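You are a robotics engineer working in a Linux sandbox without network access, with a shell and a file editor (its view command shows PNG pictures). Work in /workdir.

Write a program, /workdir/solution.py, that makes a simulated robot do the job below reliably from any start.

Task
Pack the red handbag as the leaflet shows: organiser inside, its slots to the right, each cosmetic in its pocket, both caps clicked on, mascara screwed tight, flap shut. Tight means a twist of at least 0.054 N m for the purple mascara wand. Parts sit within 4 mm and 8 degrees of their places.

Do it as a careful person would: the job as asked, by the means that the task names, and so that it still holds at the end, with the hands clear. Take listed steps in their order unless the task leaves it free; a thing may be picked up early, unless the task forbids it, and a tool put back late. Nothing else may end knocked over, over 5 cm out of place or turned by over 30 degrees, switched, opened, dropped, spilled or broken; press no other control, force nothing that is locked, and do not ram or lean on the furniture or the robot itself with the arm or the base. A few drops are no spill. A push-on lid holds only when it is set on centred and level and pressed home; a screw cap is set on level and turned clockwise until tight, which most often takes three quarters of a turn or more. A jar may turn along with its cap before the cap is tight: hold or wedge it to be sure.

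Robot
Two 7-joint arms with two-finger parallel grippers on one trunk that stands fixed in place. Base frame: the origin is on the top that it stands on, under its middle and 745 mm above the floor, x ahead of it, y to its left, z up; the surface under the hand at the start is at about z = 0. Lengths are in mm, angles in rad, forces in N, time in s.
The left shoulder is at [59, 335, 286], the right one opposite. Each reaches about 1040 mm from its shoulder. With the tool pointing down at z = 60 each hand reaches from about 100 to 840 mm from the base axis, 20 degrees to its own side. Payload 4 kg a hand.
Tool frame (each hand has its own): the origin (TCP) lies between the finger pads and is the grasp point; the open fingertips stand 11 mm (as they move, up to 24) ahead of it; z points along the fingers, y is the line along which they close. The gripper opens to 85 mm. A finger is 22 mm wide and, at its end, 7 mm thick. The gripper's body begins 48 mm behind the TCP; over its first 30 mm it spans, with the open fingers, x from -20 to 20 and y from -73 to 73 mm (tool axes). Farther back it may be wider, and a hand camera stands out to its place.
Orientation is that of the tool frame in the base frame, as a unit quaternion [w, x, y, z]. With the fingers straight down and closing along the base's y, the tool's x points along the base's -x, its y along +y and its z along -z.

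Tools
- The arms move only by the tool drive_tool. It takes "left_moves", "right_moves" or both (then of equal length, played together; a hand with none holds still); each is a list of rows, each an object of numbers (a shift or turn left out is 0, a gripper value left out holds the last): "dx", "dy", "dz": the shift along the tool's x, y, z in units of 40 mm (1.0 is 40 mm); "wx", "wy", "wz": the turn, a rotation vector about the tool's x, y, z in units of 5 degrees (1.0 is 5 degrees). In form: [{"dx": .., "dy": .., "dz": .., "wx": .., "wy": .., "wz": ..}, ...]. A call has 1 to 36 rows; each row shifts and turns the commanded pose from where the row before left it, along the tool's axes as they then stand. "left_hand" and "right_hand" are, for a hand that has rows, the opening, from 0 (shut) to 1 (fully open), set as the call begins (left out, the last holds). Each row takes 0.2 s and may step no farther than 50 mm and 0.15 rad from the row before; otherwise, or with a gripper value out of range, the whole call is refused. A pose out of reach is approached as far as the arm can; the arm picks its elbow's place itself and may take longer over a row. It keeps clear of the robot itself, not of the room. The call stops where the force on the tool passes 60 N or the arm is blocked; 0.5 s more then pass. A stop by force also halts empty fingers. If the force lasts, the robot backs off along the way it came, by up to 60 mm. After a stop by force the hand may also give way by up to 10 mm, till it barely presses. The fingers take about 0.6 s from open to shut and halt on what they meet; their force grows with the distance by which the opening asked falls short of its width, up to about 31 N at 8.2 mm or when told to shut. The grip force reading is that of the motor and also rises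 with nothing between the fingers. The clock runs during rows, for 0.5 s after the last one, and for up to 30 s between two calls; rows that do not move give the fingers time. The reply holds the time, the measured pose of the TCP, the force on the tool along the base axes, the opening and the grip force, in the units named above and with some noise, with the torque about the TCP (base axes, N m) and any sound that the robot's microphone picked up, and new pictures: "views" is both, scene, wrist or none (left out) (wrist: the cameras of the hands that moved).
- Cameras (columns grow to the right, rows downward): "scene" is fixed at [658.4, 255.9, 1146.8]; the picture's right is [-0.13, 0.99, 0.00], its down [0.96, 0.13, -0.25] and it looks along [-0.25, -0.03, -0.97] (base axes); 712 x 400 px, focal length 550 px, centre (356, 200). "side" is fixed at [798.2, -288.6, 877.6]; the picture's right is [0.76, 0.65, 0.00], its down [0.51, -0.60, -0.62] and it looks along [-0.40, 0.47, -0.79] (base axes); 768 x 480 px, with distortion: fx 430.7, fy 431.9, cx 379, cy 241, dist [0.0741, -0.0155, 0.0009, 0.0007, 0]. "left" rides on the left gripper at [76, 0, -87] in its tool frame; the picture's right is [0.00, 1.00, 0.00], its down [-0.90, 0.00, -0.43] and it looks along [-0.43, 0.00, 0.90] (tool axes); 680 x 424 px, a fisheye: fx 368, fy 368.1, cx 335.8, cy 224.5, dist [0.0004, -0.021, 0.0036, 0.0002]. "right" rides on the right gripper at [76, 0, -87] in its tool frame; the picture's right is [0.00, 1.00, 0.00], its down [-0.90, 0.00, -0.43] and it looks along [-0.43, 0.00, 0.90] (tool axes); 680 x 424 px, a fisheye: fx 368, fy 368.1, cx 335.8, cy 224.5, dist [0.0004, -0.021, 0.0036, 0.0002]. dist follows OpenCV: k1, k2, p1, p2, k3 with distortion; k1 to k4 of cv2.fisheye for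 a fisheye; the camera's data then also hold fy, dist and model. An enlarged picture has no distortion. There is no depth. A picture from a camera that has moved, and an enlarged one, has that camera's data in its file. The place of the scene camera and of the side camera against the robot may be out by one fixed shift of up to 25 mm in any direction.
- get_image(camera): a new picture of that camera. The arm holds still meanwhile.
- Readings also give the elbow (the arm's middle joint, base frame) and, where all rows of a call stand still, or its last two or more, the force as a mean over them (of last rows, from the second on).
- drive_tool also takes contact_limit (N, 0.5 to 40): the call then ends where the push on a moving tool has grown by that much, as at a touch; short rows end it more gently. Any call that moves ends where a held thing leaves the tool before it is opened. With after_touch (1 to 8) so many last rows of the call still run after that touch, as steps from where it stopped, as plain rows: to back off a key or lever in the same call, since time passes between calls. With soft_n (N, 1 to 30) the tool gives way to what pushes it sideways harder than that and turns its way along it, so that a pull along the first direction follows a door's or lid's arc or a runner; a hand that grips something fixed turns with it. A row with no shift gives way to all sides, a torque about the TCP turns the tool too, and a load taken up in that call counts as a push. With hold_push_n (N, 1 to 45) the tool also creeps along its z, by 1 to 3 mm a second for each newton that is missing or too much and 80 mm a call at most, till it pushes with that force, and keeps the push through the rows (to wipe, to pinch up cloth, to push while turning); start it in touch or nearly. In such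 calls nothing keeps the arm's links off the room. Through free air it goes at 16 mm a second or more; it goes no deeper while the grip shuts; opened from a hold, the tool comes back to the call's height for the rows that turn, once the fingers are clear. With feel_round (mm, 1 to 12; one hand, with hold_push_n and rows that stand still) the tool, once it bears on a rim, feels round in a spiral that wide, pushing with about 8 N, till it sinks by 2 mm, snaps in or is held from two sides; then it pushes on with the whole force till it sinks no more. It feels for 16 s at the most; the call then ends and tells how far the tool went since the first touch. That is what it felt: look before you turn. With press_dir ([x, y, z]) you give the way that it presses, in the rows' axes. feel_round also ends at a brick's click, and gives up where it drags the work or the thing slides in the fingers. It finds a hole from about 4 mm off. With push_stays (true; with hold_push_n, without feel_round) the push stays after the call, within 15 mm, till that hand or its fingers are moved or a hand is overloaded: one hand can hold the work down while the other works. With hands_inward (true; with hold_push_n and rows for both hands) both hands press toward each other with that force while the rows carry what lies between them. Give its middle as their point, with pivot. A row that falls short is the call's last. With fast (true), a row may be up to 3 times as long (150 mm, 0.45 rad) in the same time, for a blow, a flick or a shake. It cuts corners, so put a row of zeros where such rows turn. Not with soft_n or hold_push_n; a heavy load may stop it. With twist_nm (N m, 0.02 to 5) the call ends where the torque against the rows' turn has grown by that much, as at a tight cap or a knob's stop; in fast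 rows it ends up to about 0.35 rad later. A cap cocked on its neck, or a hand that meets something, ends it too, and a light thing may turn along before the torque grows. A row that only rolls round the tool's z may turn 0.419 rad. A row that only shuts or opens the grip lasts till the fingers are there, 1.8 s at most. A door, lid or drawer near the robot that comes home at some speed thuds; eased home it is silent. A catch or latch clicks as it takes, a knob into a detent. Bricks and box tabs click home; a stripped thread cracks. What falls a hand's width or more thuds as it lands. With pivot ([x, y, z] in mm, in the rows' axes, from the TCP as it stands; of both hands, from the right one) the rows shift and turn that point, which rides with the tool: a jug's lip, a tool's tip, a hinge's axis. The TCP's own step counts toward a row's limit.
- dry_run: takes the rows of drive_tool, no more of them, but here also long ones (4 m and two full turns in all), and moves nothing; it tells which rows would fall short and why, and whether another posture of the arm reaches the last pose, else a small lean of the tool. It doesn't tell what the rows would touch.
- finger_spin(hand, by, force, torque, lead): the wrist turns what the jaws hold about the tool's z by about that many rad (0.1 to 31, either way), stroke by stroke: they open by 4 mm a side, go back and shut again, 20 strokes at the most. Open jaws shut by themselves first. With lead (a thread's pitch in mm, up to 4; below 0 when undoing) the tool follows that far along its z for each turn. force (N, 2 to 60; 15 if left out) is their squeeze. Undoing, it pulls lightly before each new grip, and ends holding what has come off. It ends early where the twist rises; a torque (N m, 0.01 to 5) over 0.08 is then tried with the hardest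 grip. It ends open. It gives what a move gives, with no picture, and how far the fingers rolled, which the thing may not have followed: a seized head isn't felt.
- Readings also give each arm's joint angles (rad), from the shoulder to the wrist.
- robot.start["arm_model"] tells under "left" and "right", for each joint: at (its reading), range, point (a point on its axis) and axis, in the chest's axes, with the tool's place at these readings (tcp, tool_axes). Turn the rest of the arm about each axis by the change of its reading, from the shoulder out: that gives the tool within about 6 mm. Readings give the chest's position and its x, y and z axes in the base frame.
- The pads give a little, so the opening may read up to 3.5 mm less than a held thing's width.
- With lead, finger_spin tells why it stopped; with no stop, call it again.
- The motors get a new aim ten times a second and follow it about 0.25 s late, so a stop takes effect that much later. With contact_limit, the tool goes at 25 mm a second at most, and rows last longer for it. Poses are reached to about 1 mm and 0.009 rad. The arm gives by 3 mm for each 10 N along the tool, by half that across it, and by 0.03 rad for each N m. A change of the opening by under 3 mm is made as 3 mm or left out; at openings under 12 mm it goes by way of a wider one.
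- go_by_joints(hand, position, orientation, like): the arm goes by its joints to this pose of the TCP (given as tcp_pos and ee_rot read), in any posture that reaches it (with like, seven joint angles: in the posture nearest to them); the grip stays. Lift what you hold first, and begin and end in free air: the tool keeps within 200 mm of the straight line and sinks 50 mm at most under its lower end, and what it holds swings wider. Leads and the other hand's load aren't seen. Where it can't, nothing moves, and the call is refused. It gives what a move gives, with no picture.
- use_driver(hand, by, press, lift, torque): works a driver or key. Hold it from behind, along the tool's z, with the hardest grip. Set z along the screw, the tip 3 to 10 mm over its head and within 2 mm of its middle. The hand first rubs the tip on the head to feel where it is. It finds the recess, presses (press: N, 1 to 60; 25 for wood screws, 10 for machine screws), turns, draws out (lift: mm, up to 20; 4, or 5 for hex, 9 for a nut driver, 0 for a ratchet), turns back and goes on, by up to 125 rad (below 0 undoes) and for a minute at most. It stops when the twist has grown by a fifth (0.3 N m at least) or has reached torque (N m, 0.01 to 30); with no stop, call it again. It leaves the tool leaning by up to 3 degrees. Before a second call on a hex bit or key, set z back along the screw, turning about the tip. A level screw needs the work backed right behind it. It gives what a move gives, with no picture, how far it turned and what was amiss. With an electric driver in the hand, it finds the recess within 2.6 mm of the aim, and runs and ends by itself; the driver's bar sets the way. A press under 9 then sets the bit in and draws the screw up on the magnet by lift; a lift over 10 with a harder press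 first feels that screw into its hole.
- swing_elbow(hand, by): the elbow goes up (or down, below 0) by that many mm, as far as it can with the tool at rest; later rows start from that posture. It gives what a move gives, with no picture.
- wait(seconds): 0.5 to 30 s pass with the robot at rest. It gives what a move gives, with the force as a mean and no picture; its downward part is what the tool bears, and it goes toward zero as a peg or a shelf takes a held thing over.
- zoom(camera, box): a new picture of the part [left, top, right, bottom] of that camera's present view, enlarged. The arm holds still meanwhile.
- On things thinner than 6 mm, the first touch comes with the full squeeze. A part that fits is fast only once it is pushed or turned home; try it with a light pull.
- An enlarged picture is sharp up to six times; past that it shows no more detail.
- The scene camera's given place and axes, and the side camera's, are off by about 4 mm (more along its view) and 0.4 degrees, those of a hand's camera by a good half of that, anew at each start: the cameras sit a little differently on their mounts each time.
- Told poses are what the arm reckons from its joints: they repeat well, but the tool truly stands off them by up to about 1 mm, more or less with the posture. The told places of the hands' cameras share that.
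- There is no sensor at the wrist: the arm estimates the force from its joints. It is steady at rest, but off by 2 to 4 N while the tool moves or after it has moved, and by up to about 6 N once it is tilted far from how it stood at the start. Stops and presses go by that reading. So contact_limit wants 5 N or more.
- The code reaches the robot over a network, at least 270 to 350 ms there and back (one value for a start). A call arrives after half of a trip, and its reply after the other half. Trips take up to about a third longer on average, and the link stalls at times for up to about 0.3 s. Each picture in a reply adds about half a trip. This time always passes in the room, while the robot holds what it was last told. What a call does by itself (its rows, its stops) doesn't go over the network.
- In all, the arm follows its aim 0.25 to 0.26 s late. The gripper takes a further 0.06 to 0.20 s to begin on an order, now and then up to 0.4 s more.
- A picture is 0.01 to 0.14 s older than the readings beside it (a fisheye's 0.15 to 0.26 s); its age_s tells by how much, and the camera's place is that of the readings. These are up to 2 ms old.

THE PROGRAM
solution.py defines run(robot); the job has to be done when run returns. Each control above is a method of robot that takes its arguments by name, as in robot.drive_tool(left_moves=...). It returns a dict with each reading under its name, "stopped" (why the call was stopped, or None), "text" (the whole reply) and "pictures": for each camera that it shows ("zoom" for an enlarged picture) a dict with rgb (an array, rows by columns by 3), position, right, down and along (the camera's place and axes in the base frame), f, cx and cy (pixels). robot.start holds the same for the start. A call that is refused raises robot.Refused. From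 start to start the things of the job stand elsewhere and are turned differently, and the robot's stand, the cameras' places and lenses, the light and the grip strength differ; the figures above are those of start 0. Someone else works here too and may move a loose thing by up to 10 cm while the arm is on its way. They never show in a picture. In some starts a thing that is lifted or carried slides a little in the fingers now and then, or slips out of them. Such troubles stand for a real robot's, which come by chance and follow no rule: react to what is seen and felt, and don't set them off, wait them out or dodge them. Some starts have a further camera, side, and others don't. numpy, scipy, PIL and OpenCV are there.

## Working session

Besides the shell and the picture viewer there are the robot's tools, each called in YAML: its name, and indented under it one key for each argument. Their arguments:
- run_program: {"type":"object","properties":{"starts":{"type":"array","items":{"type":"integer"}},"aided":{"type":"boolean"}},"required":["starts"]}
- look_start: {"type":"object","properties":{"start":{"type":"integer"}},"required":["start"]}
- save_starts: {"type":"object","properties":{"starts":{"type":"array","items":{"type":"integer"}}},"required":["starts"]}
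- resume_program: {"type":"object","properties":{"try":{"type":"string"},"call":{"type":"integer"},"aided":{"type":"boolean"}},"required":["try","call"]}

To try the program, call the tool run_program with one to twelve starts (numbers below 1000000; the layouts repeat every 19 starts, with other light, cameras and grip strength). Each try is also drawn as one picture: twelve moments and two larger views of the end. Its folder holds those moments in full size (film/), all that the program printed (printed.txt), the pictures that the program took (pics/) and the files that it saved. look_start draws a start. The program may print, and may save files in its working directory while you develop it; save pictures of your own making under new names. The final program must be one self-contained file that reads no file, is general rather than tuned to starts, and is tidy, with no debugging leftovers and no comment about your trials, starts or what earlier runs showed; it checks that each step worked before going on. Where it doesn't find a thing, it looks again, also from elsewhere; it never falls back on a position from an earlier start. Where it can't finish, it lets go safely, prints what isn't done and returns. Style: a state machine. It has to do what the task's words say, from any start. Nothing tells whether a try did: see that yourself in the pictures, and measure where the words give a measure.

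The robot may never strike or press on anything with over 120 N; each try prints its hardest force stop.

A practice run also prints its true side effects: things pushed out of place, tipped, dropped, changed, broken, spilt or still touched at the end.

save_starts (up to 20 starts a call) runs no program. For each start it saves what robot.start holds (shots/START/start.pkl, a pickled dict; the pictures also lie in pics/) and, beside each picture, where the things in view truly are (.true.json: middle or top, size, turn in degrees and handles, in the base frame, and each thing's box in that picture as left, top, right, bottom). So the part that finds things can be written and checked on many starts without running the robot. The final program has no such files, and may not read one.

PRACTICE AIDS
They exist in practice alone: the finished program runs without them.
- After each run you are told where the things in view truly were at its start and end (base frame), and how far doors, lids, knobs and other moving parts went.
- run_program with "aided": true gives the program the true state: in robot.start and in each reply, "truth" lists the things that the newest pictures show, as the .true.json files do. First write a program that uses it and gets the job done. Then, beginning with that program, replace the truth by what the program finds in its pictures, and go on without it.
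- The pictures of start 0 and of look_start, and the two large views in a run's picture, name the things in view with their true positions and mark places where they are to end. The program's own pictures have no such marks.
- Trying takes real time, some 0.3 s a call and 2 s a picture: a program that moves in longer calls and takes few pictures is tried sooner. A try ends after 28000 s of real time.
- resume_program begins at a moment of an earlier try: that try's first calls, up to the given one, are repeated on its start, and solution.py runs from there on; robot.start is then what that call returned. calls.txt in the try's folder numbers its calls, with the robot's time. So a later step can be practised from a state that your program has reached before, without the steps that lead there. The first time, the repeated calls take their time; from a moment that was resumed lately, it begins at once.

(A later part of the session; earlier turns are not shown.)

```bash
cd /workdir && ls -la . src dev && cat src/a_motion.py src/b_view.py
```

```text
.:
total 48
drwxr-xr-x 10 agent agent 4096 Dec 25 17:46 .
drwxr-xr-x 22 root  root  4096 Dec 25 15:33 ..
drwxr-xr-x  3 agent agent 4096 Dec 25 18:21 dev
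drwxr-xr-x  2 agent agent 4096 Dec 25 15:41 my
drwxr-xr-x  3 agent agent 4096 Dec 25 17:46 old
drwxr-xr-x  2 agent agent 4096 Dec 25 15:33 pics
drwxr-xr-x 38 agent agent 4096 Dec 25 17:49 runs
drwxr-xr-x 21 agent agent 4096 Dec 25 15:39 shots
-rw-r--r--  1 agent agent  675 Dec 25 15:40 show_truth.py
-rw-r--r--  1 agent agent   55 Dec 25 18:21 solution.py
drwxr-xr-x  2 agent agent 4096 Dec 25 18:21 src
drwxr-xr-x  3 agent agent 4096 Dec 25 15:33 start0

dev:
total 56
drwxr-xr-x  3 agent agent 4096 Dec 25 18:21 .
drwxr-xr-x 10 agent agent 4096 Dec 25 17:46 ..
drwxr-xr-x  2 agent agent 4096 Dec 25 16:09 __pycache__
-rw-r--r--  1 agent agent 3905 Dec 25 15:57 base.py
-rw-r--r--  1 agent agent 1755 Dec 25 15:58 cam.py
-rw-r--r--  1 agent agent 3239 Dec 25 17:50 dv.py
-rw-r--r--  1 agent agent 1970 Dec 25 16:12 exp.py
-rw-r--r--  1 agent agent 3860 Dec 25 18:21 hooks.py
-rw-r--r--  1 agent agent 1013 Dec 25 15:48 kin.py
-rw-r--r--  1 agent agent 1047 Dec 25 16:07 m1.py
-rw-r--r--  1 agent agent  786 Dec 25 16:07 m2.py
-rw-r--r--  1 agent agent  483 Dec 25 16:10 m3.py
-rw-r--r--  1 agent agent  957 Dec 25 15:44 mont.py
-rw-r--r--  1 agent agent 1153 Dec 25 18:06 tr.py

src:
total 104
drwxr-xr-x  2 agent agent  4096 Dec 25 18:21 .
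drwxr-xr-x 10 agent agent  4096 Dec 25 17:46 ..
-rw-r--r--  1 agent agent  9112 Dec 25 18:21 a_motion.py
-rw-r--r--  1 agent agent 10704 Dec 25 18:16 b_view.py
-rw-r--r--  1 agent agent 11642 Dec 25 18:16 c_models.py
-rw-r--r--  1 agent agent 14634 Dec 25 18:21 d_world.py
-rw-r--r--  1 agent agent 16415 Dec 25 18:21 e_hands.py
-rw-r--r--  1 agent agent 24313 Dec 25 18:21 f_job.py
"""Packs the handbag as its leaflet shows. Lengths are in mm, angles in rad, forces in N."""
from enum import Enum
from functools import cached_property, lru_cache

import cv2
import numpy as np
from scipy.optimize import least_squares
from scipy.spatial.transform import Rotation

UP = np.array([0.0, 0.0, 1.0])
QUARTER = np.pi / 2


class Trouble(Exception):
    """A step did not work; the state machine decides whether to try it again."""


# ---------------------------------------------------------------- geometry

def rotvec(v):
    return cv2.Rodrigues(np.asarray(v, float))[0]


def unrot(matrix):
    return Rotation.from_matrix(matrix).as_rotvec()


def about_z(angle):
    c, s = np.cos(angle), np.sin(angle)
    return np.array([[c, -s, 0.0], [s, c, 0.0], [0.0, 0.0, 1.0]])


def wrap(angle):
    return (angle + np.pi) % (2 * np.pi) - np.pi


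def unit(v):
    v = np.asarray(v, float)
    return v / (np.linalg.norm(v, axis=-1, keepdims=True) + 1e-12)


def at_height(p, z):
    return np.array([p[0], p[1], z], float)


def heading(angle):
    return np.array([np.cos(angle), np.sin(angle), 0.0])


def bearing(v):
    return float(np.arctan2(v[1], v[0]))


def apart(p, q):
    return float(np.hypot(p[0] - q[0], p[1] - q[1]))


class Place:
    """Where a thing or a hand is: its origin and its axes."""

    def __init__(self, origin, axes=np.eye(3)):
        self.origin, self.axes = np.array(origin, float), np.array(axes, float)

    @classmethod
    def level(cls, p, yaw):
        return cls(p, about_z(yaw))

    @classmethod
    def hand(cls, p, psi, lean=0.0):
        """Fingers down, camera on the side psi; a positive lean swings the fingertips toward the camera."""
        return cls(p, about_z(psi) @ np.diag([1.0, -1.0, -1.0]) @ rotvec([0.0, lean, 0.0]))

    @property
    def yaw(self):
        return bearing(self.axes[:, 0])

    @property
    def psi(self):
        return bearing([-self.axes[1, 1], self.axes[0, 1]])

    @property
    def axis(self):
        return self.axes[:, 2]

    def out(self, q):
        return np.asarray(q, float) @ self.axes.T + self.origin

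    def within(self, p):
        return (np.asarray(p, float) - self.origin) @ self.axes

    def shifted(self, by):
        return Place(self.origin + by, self.axes)

    def raised_to(self, z):
        return Place(at_height(self.origin, z), self.axes)

    def backed(self, by):
        return Place(self.origin - by * self.axis, self.axes)

    def nudged(self, change):
        """Shifted, and turned about its origin, by amounts along its own axes."""
        return Place(self.out(change[:3]), self.axes @ rotvec(change[3:]))

    def __matmul__(self, inner):
        return Place(self.out(inner.origin), self.axes @ inner.axes)

    def inverse(self):
        return Place(self.within(np.zeros(3)), self.axes.T)


def tip_reach(opening):
    """How far the fingertips stand ahead of the TCP at this opening."""
    return float(np.interp(opening, [0, 20, 40, 60, 85], [24.2, 23.8, 22.0, 18.6, 11.0]))


# ---------------------------------------------------------------- arms

class Arm:
    """One arm, moved to poses in the base frame."""

    def __init__(self, robot, side):
        self.robot, self.side = robot, side
        self.reading = robot.start
        model = robot.start["arm_model"][side]
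        chest = np.array(robot.start["chest position"], float)
        self.zero = np.array(model["at"])
        self.limits = np.array(model["range"])
        self.points = np.array(model["point"]) + chest
        self.axes = unit(model["axis"])
        self.tool = Place(np.array(model["tcp"]) + chest, np.array(model["tool_axes"]).T)
        self.shoulder = self.points[1]
        self.sign = 1.0 if side == "right" else -1.0

    def read(self, name):
        return self.reading[f"{self.side}_{name}"]

    @property
    def pose(self):
        w, x, y, z = self.read("ee_rot")
        return Place(self.read("tcp_pos"), Rotation.from_quat([x, y, z, w]).as_matrix())

    @property
    def opening(self):
        return self.read("opening")

    @property
    def lift(self):
        """The upward force on the tool."""
        return self.read("contact_force")[2]

    def heard(self, *sounds):
        lines = [line for line in self.reading["text"].splitlines() if "heard" in line]
        return any(sound in line for sound in sounds for line in lines)

    def ask(self, name, **arguments):
        try:
            return getattr(self.robot, name)(**arguments)
        except self.robot.Refused as refusal:
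            raise Trouble(f"{name} was refused: {refusal}") from refusal

    def call(self, name, **arguments):
        self.reading = self.ask(name, **arguments)

    def forward(self, joints):
        turn, shift = np.eye(3), np.zeros(3)
        for point, axis, angle in zip(self.points, self.axes, joints - self.zero):
            step = rotvec(axis * angle)
            shift = shift + turn @ (point - step @ point)
            turn = turn @ step
        return Place(shift, turn) @ self.tool

    def radial(self, p):
        return bearing(p - self.shoulder)

    def twist(self, pose):
        """The wrist's roll at this pose: zero with the camera facing away from the shoulder."""
        return wrap(pose.psi - self.radial(pose.origin))

    def posture(self, pose):
        """Joint angles with the elbow up for this pose, and by how much they miss it."""
        low, high = self.limits[:, 0] + 0.1, self.limits[:, 1] - 0.1
        wrist = pose.out([0, 0, -300])
        seed = [self.sign * self.radial(wrist), 0.5, 0, 1.7, 0, 0.9, self.sign * wrap(pose.psi - self.radial(wrist))]
        seed = np.clip(seed, low + 1e-3, high - 1e-3)
        weights = np.array([0.1, 0.1, 1.0, 0.1, 0.2, 0.1, 0.05])

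        def miss(joints):
            got = self.forward(joints)
            return np.r_[got.origin - pose.origin, 300 * unrot(got.axes @ pose.axes.T), weights * (joints - seed)]

        fit = least_squares(miss, seed, bounds=(low, high), max_nfev=30)
        return fit.x, float(np.linalg.norm(fit.fun[:6]))

    def may_reach(self, pose):
        return abs(self.twist(pose)) < 2.7 and 270 < np.linalg.norm(pose.out([0, 0, -300]) - self.shoulder) < 730

    def reaches(self, *poses):
        return all(map(self.may_reach, poses)) and all(self.posture(pose)[1] < 1.0 for pose in poses)

    def jump(self, pose):
        """Go by the joints, through free air, into the elbow-up posture."""
        x, y, z, w = Rotation.from_matrix(pose.axes).as_quat()
        self.call("go_by_joints", hand=self.side, position=pose.origin.tolist(), orientation=[w, x, y, z],
                  like=self.posture(pose)[0].tolist())

    def between(self, start, goal, step):
        """Poses along the straight line, turning the way round that keeps the wrist off its stops."""
        yaw = self.twist(goal) - self.twist(start) + wrap(self.radial(goal.origin) - self.radial(start.origin))
        rest = unrot((about_z(yaw) @ start.axes).T @ goal.axes)
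        shift = goal.origin - start.origin
        turns = (abs(yaw) + np.linalg.norm(rest)) / min(0.145, 0.012 * step + 0.02)
        count = max(1, int(np.ceil(max(np.linalg.norm(shift) / step, turns))))
        return [Place(start.origin + share * shift, about_z(share * yaw) @ start.axes @ rotvec(share * rest))
                for share in np.arange(1, count + 1) / count]

    def drive(self, rows, opening=None, **options):
        """Play rows of (shift, turn) in the tool's axes; tell whether none was stopped."""
        moves = [dict(zip(("dx", "dy", "dz", "wx", "wy", "wz"), (np.array(row) / ([40] * 3 + [np.radians(5)] * 3)).tolist()))
                 for row in rows]
        if opening is not None:
            options[f"{self.side}_hand"] = float(np.clip(opening / 85.0, 0.0, 1.0))
        for first in range(0, len(moves), 36):
            self.call("drive_tool", **{f"{self.side}_moves": moves[first:first + 36]}, **options)
            if self.reading["stopped"]:
                return False
        return True

    def follow(self, poses, rest=1, **options):
        """Pass through these poses, a row each, and stand still for some more rows."""
        steps = [a.inverse() @ b for a, b in zip([self.pose] + poses, poses)]
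        return self.drive([np.r_[s.origin, unrot(s.axes)] for s in steps] + [np.zeros(6)] * rest, **options)

    def go(self, *goals, step=45.0, **options):
        """Move along straight lines through the goals; tell whether the last was reached."""
        poses = [self.pose]
        for goal in goals:
            poses += [poses[-1]] * (len(poses) > 1) + self.between(poses[-1], goal, step)
        return self.follow(poses[1:], **options) and self.off(goals[-1]) < 8.0

    def off(self, goal):
        """How far the hand is from the goal, counting 100 mm for each rad."""
        miss = goal.inverse() @ self.pose
        return float(np.linalg.norm(np.r_[miss.origin, 100 * unrot(miss.axes)]))

    def grip(self, opening):
        """Set the jaws and give the opening they came to."""
        self.drive([np.zeros(6)], opening)
        return self.opening
# ---------------------------------------------------------------- pictures

CAMERA_AXES = ("right", "down", "along")
MIXED = np.array([[0.3, 0.3, 0.3], [1.0, -1.0, 0.0], [0.5, 0.5, -1.0]])
# Against the grey of the board: hue and how far it may stray (degrees), range of saturation, range of value.
COLOURS = {"red": (350, 18, 0.28, 1.0, 0.06, 1.3), "pink": (343, 16, 0.16, 0.42, 0.55, 3.0),
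           "gold": (44, 11.5, 0.32, 1.0, 0.25, 3.0), "orange": (25, 7.5, 0.42, 1.0, 0.3, 3.0),
           "beige": (22, 11, 0.14, 0.38, 0.3, 3.0), "teal": (178, 22, 0.22, 1.0, 0.15, 3.0),
           "purple": (266, 20, 0.2, 1.0, 0.1, 3.0), "black": (0, 180, 0.0, 0.25, 0.0, 0.45)}
# By how much each colour exceeds its surroundings in red, green and blue.
SENSES = {"gold": [0.5, 0.3, -0.8], "red": [0.9, -0.7, -0.2], "purple": [0.2, -0.8, 0.6], "teal": [-0.9, 0.5, 0.4],
          "orange": [0.8, 0.0, -0.8], "pink": [0.8, -0.8, 0.0], "black": [-0.33, -0.33, -0.33]}


class Camera:
    """What is learnt about a camera: its shift and turn away from where it is told to be, and its grey."""

    def __init__(self, picture):
        self.picture, self.mount = picture, np.zeros(6)
        self.grey, self.balanced = np.median(picture["rgb"].reshape(-1, 3), 0), False


class View:
    """A picture with its camera and with what stood in front of that, as pairs of a thing and its place."""

    def __init__(self, picture, camera, screens=()):
        self.picture, self.camera, self.screens = picture, camera, list(screens)
        self.rgb = cv2.GaussianBlur(picture["rgb"].astype(np.float32), (0, 0), 0.7)
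        self.height, self.width = self.rgb.shape[:2]
        self.told_axes = np.array([picture[k] for k in CAMERA_AXES], float)
        self.told_at = np.array(picture["position"], float)
        self.focal = np.array([picture["f"], picture.get("fy", picture["f"])], float)
        self.centre = np.array([picture["cx"], picture["cy"]], float) - 0.5

    def frame(self, mount=None):
        mount = self.camera.mount if mount is None else mount
        return rotvec(mount[3:]) @ self.told_axes, self.told_at + self.told_axes.T @ mount[:3]

    @property
    def eye(self):
        return self.frame()[1]

    def project(self, points, mount=None):
        axes, eye = self.frame(mount)
        q = (np.asarray(points, float) - eye) @ axes.T
        model, k = self.picture.get("model"), self.picture.get("dist")
        if model == "fisheye":
            r = np.hypot(q[..., 0], q[..., 1]) + 1e-9
            a = np.minimum(np.arctan2(r, q[..., 2]), 1.5)
            flat = q[..., :2] * (a * (1 + k[0] * a**2 + k[1] * a**4 + k[2] * a**6 + k[3] * a**8) / r)[..., None]
        else:
            flat = q[..., :2] / np.maximum(q[..., 2:], 1.0)
            if model == "radial":
                r2 = np.minimum((flat**2).sum(-1, keepdims=True), 2.0)
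                flat = flat * (1 + k[0] * r2 + k[1] * r2**2)
        return flat * self.focal + self.centre

    def rays(self, pixels):
        flat = (np.asarray(pixels, float) - self.centre) / self.focal
        model, k = self.picture.get("model"), self.picture.get("dist")
        seen = np.linalg.norm(flat, axis=-1, keepdims=True) + 1e-9
        a = seen
        for _ in range(8 * bool(model)):
            a = seen / (1 + k[0] * a**2 + k[1] * a**4 + (k[2] * a**6 + k[3] * a**8) * (model == "fisheye"))
        side, ahead = (np.sin(a), np.cos(a)) if model == "fisheye" else (a, np.ones_like(a))
        return unit(np.concatenate([flat / seen * side, ahead], -1) @ self.frame()[0])

    def on_level(self, pixels, z):
        rays, eye = self.rays(pixels), self.eye
        return eye + rays * (z - eye[2]) / np.minimum(rays[..., 2:], -1e-3)

    def shows(self, pixels, margin=3):
        return ((pixels >= margin) & (pixels <= [self.width - 1 - margin, self.height - 1 - margin])).all(-1)

    def sample(self, image, pixels):
        flat = pixels.reshape(len(pixels), -1, 2).astype(np.float32)
        found = cv2.remap(image, flat[..., 0], flat[..., 1], cv2.INTER_LINEAR, borderMode=cv2.BORDER_REPLICATE)
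        return found.reshape(pixels.shape[:-1] + image.shape[2:])

    def coloured(self, colour, pixels=None):
        """Which of these pixels, or of all, have this colour."""
        rgb = self.rgb if pixels is None else self.sample(self.rgb, pixels[:, None])
        hue, saturation, value = cv2.split(cv2.cvtColor((rgb / self.camera.grey).astype(np.float32), cv2.COLOR_RGB2HSV))
        middle, stray, pale, strong, dark, bright = COLOURS[colour]
        mask = (np.abs((hue - middle + 180) % 360 - 180) <= stray) & (pale <= saturation) & (saturation <= strong)
        mask &= (dark <= value) & (value <= bright)
        return mask if pixels is None else mask[:, 0]

    def edges(self, points, tangents, outward, reach, colour):
        """Search across each model edge, reach mm either way, for the best step from outside to this colour.

        With no colour, any step will do.
        Gives the pixels found, the normals, mm per pixel and the height of each step.
        """
        pixels = self.project(points)
        along = unit(self.project(points + 0.2 * tangents) - pixels)
        normals = np.stack([along[:, 1], -along[:, 0]], 1)
        normals *= np.where(((self.project(points + 0.2 * outward) - pixels) * normals).sum(1) < 0, -1, 1)[:, None]
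        scale = np.maximum((points - self.eye) @ self.told_axes[2], 20.0) / self.focal[0]
        half = int(np.clip(np.ceil(reach / np.median(scale)), 2, 70))
        offsets = np.arange(-half - 2, half + 3)
        grid = pixels[:, None] + offsets[None, :, None] * normals[:, None]
        profile = sum(self.sample(self.rgb, grid + k * along[:, None]) for k in (-3, -1.5, 0, 1.5, 3)) / 5
        step = (profile[:, 1:-3] - profile[:, 3:-1]) * 0.7 + (profile[:, :-4] - profile[:, 4:]) * 0.3
        score = np.linalg.norm(step @ MIXED.T, axis=2) if colour is None else step @ SENSES[colour]
        peaks = np.zeros_like(score)
        inner = score[:, 1:-1]
        peaks[:, 1:-1] = inner * ((inner >= score[:, :-2]) & (inner >= score[:, 2:]))
        best = np.clip((peaks * (1 - 0.5 * (offsets[2:-2] / half) ** 2)).argmax(1), 1, score.shape[1] - 2)
        index = np.arange(len(points))
        before, top, after = (score[index, best + k] for k in (-1, 0, 1))
        fine = np.clip(0.5 * (before - after) / np.minimum(before - 2 * top + after, -1e-3), -0.5, 0.5)
        found = pixels + (best - half + fine)[:, None] * normals
        return found, normals, scale, peaks[index, best] * self.shows(found) * self.shows(pixels)


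def fit_edges(views, outline, guess, spread, reaches=(4.0, 2.0, 1.0, 0.6), mount_spread=None):
    """Fit a model's parameters to the edges in the views, and on request the camera's mount with them.

    outline(parameters, view, hide) gives groups of (points, tangents, outward, colour, visible).
    Gives the parameters and the share of the visible outline that lies on an edge.
    """
    guess, spread = np.array(guess, float), np.array(spread, float)
    count, mount = len(guess), views[0].camera.mount
    if mount_spread is not None:
        guess, spread = np.r_[guess, mount], np.r_[spread, mount_spread]
    now, share = np.zeros(len(guess)), 0.0
    for reach in reaches:
        values = guess + now * spread
        found, total = [], 0
        for view in views:
            for number, (points, tangents, outward, colour, visible) in enumerate(outline(values[:count], view, True)):
                keep = np.flatnonzero(visible & view.shows(view.project(points)))
                if len(keep):
                    pixels, normals, scale, height = view.edges(points[keep], tangents[keep], outward[keep], reach, colour)
                    good = height > 2.5
                    weight = np.clip(height / 10.0, 0.3, 1.0)
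                    found.append((view, number, keep[good], pixels[good], normals[good], scale[good], weight[good]))
                    total += len(keep)
        if sum(len(f[2]) for f in found) < 8:
            return values[:count], 0.0
        weights = np.concatenate([f[6] for f in found])
        pixel_size = np.concatenate([f[5] for f in found])

        def misses(x):
            values = guess + x * spread
            trial = values[count:] if mount_spread is not None else None
            groups = {id(view): outline(values[:count], view, False) for view in views}
            return np.concatenate([((view.project(groups[id(view)][number][0][keep], trial) - pixels) * normals).sum(1)
                                   * scale for view, number, keep, pixels, normals, scale, _ in found])

        miss = misses(now)
        slopes = np.stack([(misses(now + 0.01 * e) - miss) / 0.01 for e in np.eye(len(now))], 1)
        change, width = np.zeros(len(now)), np.maximum(0.25 * reach, 0.5 * pixel_size)
        for _ in range(12):
            w = weights / (1 + ((miss + slopes @ change) / width) ** 2) ** 2 / (3.0 * width) ** 2
            change = -np.linalg.solve(slopes.T @ (slopes * w[:, None]) + np.eye(len(now)), slopes.T @ (w * miss) + now)
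        now = now + change
        share = float((np.abs(miss + slopes @ change) < np.maximum(0.35, 0.8 * pixel_size)).sum() / total)
        if mount_spread is not None:
            mount[:] = (guess + now * spread)[count:]
    return (guess + now * spread)[:count], share


def ring(centre, radius, count=36, axes=np.eye(3)):
    """Points, tangents and outward directions of a circle about the third of the axes."""
    a = np.arange(count) * 2 * np.pi / count
    outward = np.cos(a)[:, None] * axes[:, 0] + np.sin(a)[:, None] * axes[:, 1]
    return np.asarray(centre) + radius * outward, np.cross(axes[:, 2], outward), outward


def oblong(centre, half_x, half_y, corner=0.0, counts=(10, 10)):
    """The same for a level rectangle with rounded corners."""
    parts = []
    for k in range(4):
        out, tangent = heading(k * np.pi / 2), heading((k + 1) * np.pi / 2)
        depth, half = (half_x, half_y) if k % 2 == 0 else (half_y, half_x)
        s = (np.arange(counts[k % 2]) + 0.5) / counts[k % 2] * 2 - 1
        points = depth * out + s[:, None] * (half - max(corner, 1.0)) * tangent
        parts.append((points, np.tile(tangent, (len(s), 1)), np.tile(out, (len(s), 1))))
        if corner > 3:
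            arc = np.array([heading((k + a) * np.pi / 2) for a in (0.15, 0.38, 0.62, 0.85)])
            parts.append(((depth - corner) * out + (half - corner) * tangent + corner * arc, np.cross(UP, arc), arc))
    points, tangents, outward = (np.concatenate(p) for p in zip(*parts))
    return points + centre, tangents, outward


def joined(curves):
    return tuple(np.concatenate(p) for p in zip(*curves))
```

```bash
cd /workdir && cat src/c_models.py
```

```text
# ---------------------------------------------------------------- the things of the job
# The bag's frame has x toward its front and y toward the right end of the leaflet's drawings.

BOARD_TOP, RIM, BAG_FLOOR = 22.0, 137.0, 28.0
HINGE, FLAP_OPEN, FLAP_LONG, FLAP_LIP = np.array([-46.0, 0.0, 140.0]), np.radians(172.0), 98.8, 66.0
DECK, POCKET_FLOOR, PLAY = 35.0, 7.0, 0.4
FACES = np.array([heading(k * np.pi / 8) for k in range(8)] + [UP])


class Solid:
    """A box with rounded upright edges, which is a cylinder when they are fully round."""

    def __init__(self, half, low, high, corner=0.0, colour=None, at=(0.0, 0.0), frame=Place(np.zeros(3))):
        self.half, self.corner, self.colour = np.array([*half, (high - low) / 2]), corner, colour
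        self.place = frame @ Place([*at, (low + high) / 2])
        self.reach = np.abs(FACES) @ (self.half - [corner, corner, 0]) + corner * (FACES[:, 2] == 0)

    def distance(self, q):
        q = np.abs(self.place.within(q)) - self.half + [self.corner, self.corner, 0]
        x, y, height = q[..., 0], q[..., 1], q[..., 2]
        side = np.hypot(np.maximum(x, 0), np.maximum(y, 0)) + np.minimum(np.maximum(x, y), 0) - self.corner
        return np.hypot(np.maximum(side, 0), np.maximum(height, 0)) + np.minimum(np.maximum(side, height), 0)

    def crossing(self, eye, rays):
        """How far along each ray it enters and leaves; infinitely far where it misses."""
        start, speed = FACES @ self.place.within(eye), rays @ (self.place.axes @ FACES.T) + 1e-12
        span = self.reach / np.abs(speed)
        enters, leaves = (-start / speed - span).max(-1), (-start / speed + span).min(-1)
        return np.where((enters < leaves) & (leaves > 0), enters, np.inf), leaves

    def skin(self, spacing):
        counts = np.maximum(2, 2 * (self.half[1::-1] - self.corner) / spacing).astype(int)
        round_ = self.corner >= self.half[:2].max()
        border = (ring([0, 0, 0], self.corner, max(12, int(5 * self.corner / spacing))) if round_
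                  else oblong([0, 0, 0], *self.half[:2], self.corner, counts))[0]
        levels = np.linspace(-self.half[2], self.half[2], 2 + int(2 * self.half[2] / spacing))
        ends = [0.5 * border[::2] + z * UP for z in levels[[0, -1]]]
        return self.place.out(np.concatenate([border + z * UP for z in levels] + ends))


def disc(radius, low, high, colour=None, at=(0.0, 0.0)):
    return Solid((radius, radius), low, high, radius, colour, at)


class Thing:
    """Something made of solids, described in its own frame with z up and its foot at the origin.

    One that can be packed has holds: where the fingertips go, the hand's turn against it and the width between the pads.
    The first is the one for packing. A tube has a hollow: the height and radius of its mouth.
    """

    holds, hollow = (), None

    def __init__(self, name, colour, solids):
        self.name, self.colour, self.solids = name, colour, solids
        corners = np.concatenate([s.place.out(s.half * (np.indices((2, 2, 2)).reshape(3, -1).T * 2 - 1)) for s in solids])
        self.corners, self.length, self.half = corners, corners[:, 2].max(), np.abs(corners[:, :2]).max(0)
        self.middle = (corners.max(0) + corners.min(0)) / 2
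        self.radius = float(np.linalg.norm(corners - self.middle, axis=1).max())

    def distance(self, q):
        return np.min([solid.distance(q) for solid in self.solids], 0)

    def entries(self, eye, rays):
        return np.array([solid.crossing(eye, rays)[0] for solid in self.solids])

    @cached_property
    def skin(self):
        return np.concatenate([solid.skin(float(np.clip(solid.half.min() / 2, 4, 12))) for solid in self.solids])


class Turned(Thing):
    """A round thing, as sections (from, to, radius at from, radius at to, colour) along its axis."""

    def __init__(self, name, colour, sections, grip, turn, hollow=None):
        super().__init__(name, colour, [disc((r0 + r1) / 2, z0, z1, tint) for z0, z1, r0, r1, tint in sections])
        self.sections, self.hollow = sections, hollow
        self.holds = [(grip * UP, turn, 2 * max(min(r0, r1) for _, z1, r0, r1, _ in sections if z1 > grip))]

    def outline(self, eye):
        """The contour as seen from eye, as groups of (points, tangents, outward, colour, visible)."""
        groups, away, toward = [], max(np.hypot(eye[0], eye[1]), self.half[0] + 0.5), bearing(eye)
        for k, (z0, z1, r0, r1, colour) in enumerate(self.sections):
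            share = np.linspace(0, 1, max(2, int((z1 - z0) / 2.5)) + 2)[1:-1, None]
            curves, visible = [], []
            for side in (-1, 1):
                out = heading(toward + side * np.arccos(r0 / away))
                points = (z0 + share * (z1 - z0)) * UP + r0 * out
                curves.append((points, np.tile(UP, (len(share), 1)), np.tile(out, (len(share), 1))))
                visible.append(np.full(len(share), r0 == r1 and away > r0 + 3))
            below = self.sections[k - 1][3] if k else 0.0
            above = self.sections[k + 1][2] if k + 1 < len(self.sections) else 0.0
            for z, r, face, step in ((z0, r0, -1.0, r0 - below), (z1, r1, 1.0, r1 - above)):
                if step > 1.0:
                    points, tangents, out = ring([0, 0, z - 0.3 * face], r - 0.2, 32)
                    curves.append((points, tangents, out + face * UP))
                    visible.append(((eye - points) * out).sum(1) * (eye[2] - z) * face < 0)
            groups.append((*joined(curves), colour, np.concatenate(visible)))
        return groups


class Slab(Thing):
    """A flat box that stands on its edge, long along its x."""

    def __init__(self, name, colour, half, length, holds=()):
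        super().__init__(name, colour, [Solid(half, 0.0, length, colour=colour)])
        self.holds = holds

    def outline(self, eye):
        half, curves, visible = self.solids[0].half, [], []
        for k in range(3):
            along, first, second = np.roll(np.eye(3), -k, 0)
            s = np.linspace(-1, 1, int(np.clip(half[k] / 1.5, 4, 60)))[:, None] * (half[k] - 2.0)
            for a in (first, -first):
                for b in (second, -second):
                    centre = self.middle + (a + b) * half
                    curves.append((centre + s * along, np.tile(along, (len(s), 1)), np.tile(a + b, (len(s), 1))))
                    visible.append(np.full(len(s), ((eye - centre) @ a) * ((eye - centre) @ b) < 0))
        return [(*joined(curves), self.colour, np.concatenate(visible))]


LIPSTICK = Turned("lipstick", "gold", [(0, 34, 9.5, 9.5, "gold"), (34, 56.5, 6.9, 6.9, "gold"), (56.5, 65, 5.7, 5.7, "red"),
                                       (65, 71, 5.7, 2.0, "red")], 43.0, QUARTER)
MASCARA = Turned("mascara", "purple", [(0, 62, 8.0, 8.0, "purple")], 46.0, QUARTER, hollow=(62.0, 3.5))
PERFUME = Turned("perfume", "teal", [(0, 60, 11.5, 11.5, "teal"), (60, 72, 7.6, 7.6, None), (72, 80, 6.2, 6.2, None)],
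                 44.0, -QUARTER)
SERUM = Turned("serum", "orange", [(0, 50, 14.0, 14.0, "orange"), (50, 55, 13.0, 9.0, "orange"), (55, 69, 9.5, 9.5, None),
                                   (69, 93, 6.0, 6.0, None)], 57.0, QUARTER)
LIPSTICK_CAP = Turned("lipstick cap", "gold", [(0, 42, 9.5, 9.5, "gold")], 28.0, QUARTER, hollow=(0.0, 7.0))
PERFUME_CAP = Turned("perfume cap", "teal", [(0, 26, 11.5, 11.5, "teal")], 10.0, -QUARTER, hollow=(0.0, 7.5))
WAND = Turned("mascara wand", "purple", [(0, 18, 2.6, 2.6, "black"), (18, 48, 1.6, 1.6, "black"), (48, 83, 8.0, 8.0, "purple")],
              69.0, -QUARTER)
CARTON = Slab("highlighter carton", "pink", (23.0, 8.0), 72.0, [((0, 0, 54), 0.0, 16.0), ((0, 0, 54), QUARTER, 46.0)])
COMPACT = Slab("blusher compact", "black", (22.0, 6.0), 60.0, [((0, -5, 47), -QUARTER, 44.0), ((0, 0, 42), 0.0, 12.0)])
BOARD = Slab("work board", None, (160.0, 380.0), BOARD_TOP)
STAND = Thing("wand stand", None, [disc(22.0, 0.0, 5.0), disc(7.0, 5.0, 54.0)])

POCKETS = {LIPSTICK: -96.0, MASCARA: -64.0, PERFUME: -31.0, SERUM: 33.0, CARTON: 69.0, COMPACT: 101.0}
SEATS = {PERFUME_CAP: (PERFUME, 60.0), LIPSTICK_CAP: (LIPSTICK, 34.0), WAND: (MASCARA, 14.0)}
# The board's own places for the things, in its frame.
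RESTS = {LIPSTICK: (25, -330, 10), MASCARA: (25, -260, 10), PERFUME: (25, -190, 10), LIPSTICK_CAP: (105, -330, 10),
         WAND: (105, -260, 28), PERFUME_CAP: (105, -190, 22), SERUM: (70, 200, 22), CARTON: (-40, 220, 10),
         COMPACT: (-40, 300, 10), STAND: (105, -260, 22)}


class Organiser(Thing):
    holds = [((0, 0, 72), 0.0, 10.0), ((0, 0, 76), QUARTER, 44.0)] + [((0, y, 12), QUARTER, 66.0) for y in (-45, 45, -85, 85)]

    def __init__(self):
        super().__init__("organiser", "beige", [Solid((33.0, 116.0), 0.0, DECK, 16.5, "beige"),
                                                Solid((22.0, 5.0), DECK, 100.0, colour="beige")])
        self.border = oblong([0, 0, DECK], 33.0, 116.0, 16.5, (6, 36))
        self.mouths = joined([oblong([0, y, DECK], *(thing.half + 0.5), counts=(5, 12)) if isinstance(thing, Slab)
                              else ring([0, y, DECK], thing.half[0] + PLAY) for thing, y in POCKETS.items()])

    def outline(self, eye):
        facing_away = ((self.border[0] - eye) * self.border[2]).sum(1) > 0
        return [(*self.mouths, "black", np.ones(len(self.mouths[0]), bool)), (*self.border, None, facing_away)]


class Bag(Thing):
    """The hollow bag, with its flap turned open by this angle."""

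    def __init__(self, flap):
        hinge = Place(HINGE, rotvec([0, -flap, 0]))
        super().__init__("handbag", "red", [Solid((44.2, 123.6), BOARD_TOP, RIM, 28.0, "red"),
                                            Solid((FLAP_LONG / 2, 127.0), -2.5, 2.5, 0.0, "red", (FLAP_LONG / 2, 0), hinge),
                                            Solid((2.5, 127.0), -FLAP_LIP, 0.0, 0.0, "red", (FLAP_LONG - 2.5, 0), hinge)])
        self.inside = Solid((41.2, 120.6), BAG_FLOOR, 2000.0, 25.0)
        self.rim = oblong([0, 0, RIM - 0.7], 44.2, 123.6, 28.0, (10, 40))

    def distance(self, q):
        shell = np.maximum(self.solids[0].distance(q), -self.inside.distance(q))
        return np.min([shell] + [solid.distance(q) for solid in self.solids[1:]], 0)

    def entries(self, eye, rays):
        found, (enters, leaves) = super().entries(eye, rays), self.inside.crossing(eye, rays)
        found[0] = np.where((enters <= found[0]) & (found[0] < leaves), leaves, found[0])
        return found

    def outline(self, eye):
        points, _, outward = self.rim
        return [(*self.rim, "red", (((points - eye) * outward).sum(1) > 0) & (points[:, 0] > -30))]


@lru_cache(maxsize=None)
def hand_shape(opening, with_wrist=True):
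    """The fingers, and the gripper's body, camera and wrist behind them, in the tool's frame."""
    tip, half, solids = tip_reach(opening), opening / 2, []
    for side in (-1, 1):
        for wide, inner, outer, near, far in ((11, half, half + 7, 0, 6.5), (11, half, half + 13.3, 6.5, 40),
                                              (14, half, half + 32, 40, 52), (16, half / 2, half + 44, 52, 72)):
            solids.append(Solid((wide, (outer - inner) / 2), tip - far, tip - near, colour="hand",
                                at=(0, side * (inner + outer) / 2)))
    if with_wrist:
        solids += [Solid((20, 66 + opening / 12), -90, -47), disc(39, -170, -88), disc(47, -360, -170),
                   Solid((13, 18), -128, -84, at=(-43, 0)), Solid((21, 22), -124, -79, at=(81, 0)),
                   Solid((23, 46), -175, -124, at=(63, 0))]
    return Thing("hand", None, solids)


ORGANISER, BAG, SHUT_BAG = Organiser(), Bag(FLAP_OPEN), Bag(0.0)
```

```bash
cd /workdir && cat src/d_world.py
```

```text
# ---------------------------------------------------------------- what is known of the table

FLAT, ON_SIDE = rotvec([QUARTER, 0, 0]), rotvec([0, QUARTER, 0])


def upright(place):
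    return bool(place.axis[2] > 0.9)


def lying(place):
    return bool(abs(place.axis[2]) < 0.5)


def postures(thing):
    """The axes that the thing can have when it rests on a level top."""
    turns = [about_z(angle) for angle in np.radians(np.arange(0, 360, 20))]
    if isinstance(thing, Turned):
        return [np.eye(3)] + [turn @ FLAT for turn in turns]
    if isinstance(thing, Slab):
        return [turn @ tilt for tilt in (np.eye(3), FLAT, ON_SIDE) for turn in turns[:9]]
    return turns


class Patch:
    """The part of a view round a point, as a grid of rays, against which places of a thing are tried."""

    def __init__(self, world, view, thing, centre, radius):
        self.thing, self.eye = thing, view.eye
        sight = unit(centre - self.eye)
        across = unit(np.cross(sight, view.told_axes[1]))
        steps = np.linspace(-radius, radius, int(np.clip(radius, 44, 64)))
        points = centre + (steps[:, None, None] * across + steps[None, :, None] * np.cross(sight, across)).reshape(-1, 3)
        pixels = view.project(points)
        self.rays, self.cell = unit(points - self.eye), (steps[1] - steps[0]) ** 2
        self.colours = sorted({solid.colour for solid in thing.solids} & {thing.colour, "red"})
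        self.depth, theirs = world.depth(self.eye, self.rays, [thing], view.screens)
        shown = view.shows(pixels, 1) & (sight @ view.told_axes[2] > 0.3)
        self.depth[~shown] = 0.0
        self.seen = np.array([view.coloured(colour, pixels) & shown for colour in self.colours])
        self.unexplained = self.seen & np.array([(theirs != colour) & (theirs != "hand") for colour in self.colours])
        self.blobs = cv2.connectedComponents(self.unexplained.any(0).reshape(len(steps), -1).astype(np.uint8))[1].ravel()

    def compare(self, place):
        """The rays that should show the thing's colours if it were there, and those that do in the blobs that it meets."""
        entries = self.thing.entries(place.within(self.eye), self.rays @ place.axes)
        front = entries.min(0) < self.depth
        tints = np.array([str(solid.colour) for solid in self.thing.solids])[entries.argmin(0)]
        met = np.isin(self.blobs, self.blobs[front]) if self.blobs[front].any() else True
        return np.array([front & (tints == colour) for colour in self.colours]), self.seen & front | self.unexplained & met

    def overlap(self, place):
        """The areas, in square mm, where picture and model agree and where either has the colours."""
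        expected, seen = self.compare(place)
        return np.array([(expected & seen).sum(), (expected | seen).sum() * expected.any()]) * self.cell

    def aligned(self, place, limit):
        """The place, shifted on the level by at most limit so that its colour is centred on what is seen."""
        expected, seen = (rays[self.colours.index(self.thing.colour)] for rays in self.compare(place))
        if not expected.any() or not seen.any():
            return place
        here, there = self.rays[expected].mean(0), self.rays[seen].mean(0)
        shift = (place.out(self.thing.middle)[2] - self.eye[2]) * (there / there[2] - here / here[2])
        return place.shifted(shift * min(1.0, limit / (np.linalg.norm(shift) + 1e-9)))


class World:
    """The places of the things that have been found."""

    def __init__(self, shoulders):
        posts = [disc(55.0, 0.0, 70.0), disc(35.0, 0.0, 900.0)] + [disc(52.0, 0.0, s[2] + 50, at=s[:2]) for s in shoulders]
        self.places = {Thing("robot", None, posts): Place(np.zeros(3))}

    def others(self, without):
        return [(thing, place) for thing, place in self.places.items() if thing not in without]

    def inside_board(self, p):
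        """How far the point lies within the board's edge."""
        return float((BOARD.half - np.abs(self.places[BOARD].within(p)[:2])).min()) if BOARD in self.places else -np.inf

    def in_bag(self, p):
        return BAG in self.places and bool(BAG.inside.distance(at_height(self.places[BAG].within(p), RIM)) < 0)

    def supports(self, thing, p, slack):
        """The heights of the tops that the thing may rest on within slack of this point."""
        if isinstance(thing, Bag):
            return [0.0]
        inside = self.inside_board(p)
        heights = [BOARD_TOP] * int(inside > -slack) + [0.0] * int(inside < slack)
        if self.in_bag(p):
            lined = thing is not ORGANISER and ORGANISER in self.places and self.in_bag(self.places[ORGANISER].origin)
            heights.append(BAG_FLOOR + DECK * lined)
        return heights

    @staticmethod
    def resting(thing, axes, p, height):
        """The place of the thing with these axes, on a top of this height, with its middle over p."""
        low = 0.0 if isinstance(thing, Bag) else (thing.corners @ axes.T)[:, 2].min()
        return Place(at_height(p - axes @ thing.middle, height - low), axes)

    def clearance(self, points, without=(), enough=30.0):
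        """The least distance of the points from the things, if that is less than enough."""
        least = enough
        for thing, place in self.others(without):
            q = place.within(points)
            near = (np.abs(q - thing.middle) < np.abs(thing.corners - thing.middle).max(0) + max(least, 0.0)).all(1)
            if near.any():
                least = min(least, thing.distance(q[near]).min())
        return float(least)

    def room(self, points, poses, without=(), enough=30.0):
        """The same, with the table counted in, for points that ride through these poses."""
        for pose in poses:
            moved = pose.out(points)
            enough = self.clearance(moved, without, min(enough, moved[:, 2].min()))
            if enough < 0.0:
                break
        return enough

    def depth(self, eye, rays, without=(), screens=()):
        """How far along each ray the nearest thing is, and its colour."""
        nearest, colours = np.full(len(rays), np.inf), np.full(len(rays), None)
        for thing, place in [*self.others(without), *screens]:
            line = place.out(thing.middle) - eye
            near = np.flatnonzero(line @ line - (rays @ line) ** 2 < thing.radius**2)
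            if len(near):
                entries = thing.entries(place.within(eye), rays[near] @ place.axes)
                closer = entries.min(0) < nearest[near]
                nearest[near[closer]] = entries.min(0)[closer]
                colours[near[closer]] = np.array([solid.colour for solid in thing.solids], object)[entries.argmin(0)[closer]]
        return nearest, colours

    def visible(self, eye, points, without=(), screens=()):
        return self.depth(eye, unit(points - eye), without, screens)[0] > np.linalg.norm(points - eye, axis=1) - 1.5

    def balance(self, view):
        """Learn the camera's grey from the board, once that is in view."""
        if BOARD in self.places and not view.camera.balanced:
            points = self.places[BOARD].out(np.mgrid[-150:151:10, -370:371:10, BOARD_TOP:BOARD_TOP + 1].reshape(3, -1).T)
            pixels = view.project(points)
            keep = view.shows(pixels) & self.visible(view.eye, points, (), view.screens)
            if keep.sum() > 100:
                view.camera.grey = np.median(view.sample(view.rgb, pixels[keep, None])[:, 0], 0)
                view.camera.balanced = True

    def outline(self, thing, place, view, hide):
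        """The thing's contour in the base frame; with hide, less what it or anything else hides."""
        groups, eye = [], place.within(view.eye)
        for points, tangents, outward, colour, visible in thing.outline(eye):
            if hide and visible.any():
                beside = points + 0.8 * outward
                own = thing.entries(eye, unit(beside - eye)).min(0) > np.linalg.norm(beside - eye, axis=1) - 1.5
                visible = visible & own & self.visible(view.eye, place.out(beside), [thing], view.screens)
            groups.append((place.out(points), tangents @ place.axes.T, outward @ place.axes.T, colour, visible))
        return groups

    def fit(self, views, thing, guess, frame, spread, reaches=(4.0, 2.0, 1.0, 0.6), mount_spread=None):
        """Refine a place by the edges; spread is how far it may shift along and turn about the frame's axes.

        Gives the place and the share of its outline that was found.
        """
        free, inner = np.flatnonzero(spread), frame.inverse() @ guess

        def moved(values):
            change = np.zeros(6)
            change[free] = values
            return frame.nudged(change) @ inner

        values, share = fit_edges(views, lambda v, view, hide: self.outline(thing, moved(v), view, hide),
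                                  np.zeros(len(free)), np.array(spread, float)[free], reaches, mount_spread)
        return moved(values), share

    def refit(self, views, thing, guess, reaches=(4.0, 2.0, 1.0, 0.6), mount_spread=None):
        """The same for a thing that rests on a level top."""
        turn = 0.0 if isinstance(thing, Turned) and not lying(guess) else reaches[0] / thing.radius
        spread = [reaches[0], reaches[0], 0, 0, 0, turn]
        return self.fit(views, thing, guess, Place(guess.out(thing.middle)), spread, reaches, mount_spread)

    def hollowness(self, view, thing, place):
        """By what share the middle of the end that faces the camera is darker than its rim, and which end that is."""
        end = thing.length * (place.within(view.eye)[2] > thing.middle[2])
        bore, outer = thing.hollow[1], thing.half[0]
        rim, middle = (np.concatenate([ring([0, 0, end], radius, 24)[0] for radius in radii])
                       for radii in ([(bore + outer) / 2], [0.25 * bore, 0.5 * bore, 0.7 * bore]))
        levels = []
        for points in (place.out(rim), place.out(middle)):
            pixels = view.project(points)
            keep = view.shows(pixels) & self.visible(view.eye, points, [thing], view.screens)
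            if keep.mean() < 0.4:
                return None, end
            levels.append(np.median(view.sample(view.rgb, pixels[keep, None]).sum(-1)))
        return 1.0 - levels[1] / levels[0], end

    def oriented(self, views, thing, place):
        """The place of a tube that is open at one end, turned end for end if its opening is seen at the other."""
        vote = 0.0
        for view in views if thing.hollow else ():
            darker, end = self.hollowness(view, thing, self.refit([view], thing, place)[0])
            if darker is not None:
                vote += (darker - 0.15) * (1 if end == thing.hollow[0] else -1)
        return place @ Place(2 * thing.middle, rotvec([0, np.pi, 0])) if vote < 0 else place

    def patches(self, views, thing, place, margin=22.0):
        return [Patch(self, view, thing, place.out(thing.middle), thing.radius + margin) for view in views]

    @staticmethod
    def agreement(patches, place, slack=3.0):
        """How well the colours bear this place out, from 0 to 1; each view may be off by slack."""
        shared, either = sum(patch.overlap(patch.aligned(place, slack)) for patch in patches)
        return shared / max(either, 1.0) * min(1.0, shared / 120.0)

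    def borne_out(self, views, thing, place, slack=3.0):
        return self.agreement(self.patches(views, thing, place), place, slack)

    def blobs(self, view, thing):
        """The points, at the height of the thing's middle, of patches of its colour that nothing known explains."""
        mask = cv2.morphologyEx(view.coloured(thing.colour).astype(np.uint8), cv2.MORPH_CLOSE, np.ones((3, 3)))
        count, labels, stats, _ = cv2.connectedComponentsWithStats(mask)
        found = []
        for k in np.flatnonzero(stats[1:, 4] >= 12) + 1:
            pixels = np.argwhere(labels == k)[::1 + stats[k, 4] // 400, ::-1].astype(float)
            theirs = self.depth(view.eye, view.rays(pixels), [thing], view.screens)[1]
            new = (theirs != thing.colour) & (theirs != "hand") & ((theirs != "red") | (thing.colour not in ("pink", "black")))
            if new.mean() > 0.3:
                point = view.on_level(pixels[new].mean(0), thing.middle[2])
                area = stats[k, 4] * new.mean() * (np.linalg.norm(point - view.eye) / view.focal[0]) ** 2
                if 0.04 < area / thing.radius**2 < 8.0 and 50 < np.linalg.norm(point[:2]) < 950 and point[0] > -50:
                    found.append((area, point))
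        return [point for _, point in sorted(found, key=lambda blob: -blob[0])[:4]]

    def candidates(self, view, thing, point):
        """The likeliest places of the thing for the blob at this point."""
        patch, trials = Patch(self, view, thing, point, thing.radius + 30.0), []

        def trial(axes, p, height):
            place = self.resting(thing, axes, p, height)
            for _ in range(2):
                place = patch.aligned(place, 60.0)
            return self.agreement([patch], place, 0.0), height, place

        for height in self.supports(thing, point, 40.0):
            found = sorted((trial(axes, point, height) for axes in postures(thing)), key=lambda t: -t[0] - 0.2 * upright(t[2]))
            trials += [entry for entry in found[:3] if entry[0] > 0.25]
        for best in trials:
            for angle in (0.12, 0.06, 0.03) * (lying(best[2]) or not isinstance(thing, Turned)):
                _, height, place = best
                turned = [trial(about_z(a) @ place.axes, place.out(thing.middle), height) for a in (-angle, angle)]
                best = max([best] + turned, key=lambda t: t[0])
            if best[1] in self.supports(thing, best[2].out(thing.middle), 4.0):
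                yield best[2]

    def search(self, views, thing, likely=(), newest=2):
        """The place that best explains the views, and how well it does.

        The likely places are tried, and all that fit a patch of the thing's colour in the newest views.
        """
        best = (None, 0.0)
        for view in views[-newest:]:
            guesses = [(place, 0.0) for point in self.blobs(view, thing) for place in self.candidates(view, thing, point)]
            for place, bonus in guesses + [(place, 0.08) for place in likely]:
                place, share = self.refit([view], thing, place, (4.0 + thing.radius / 30, 2.5, 1.2))
                score = 0.75 * self.borne_out(views, thing, place) + 0.25 * share + bonus
                best = max(best, (place, score), key=lambda entry: entry[1])
        return best
```

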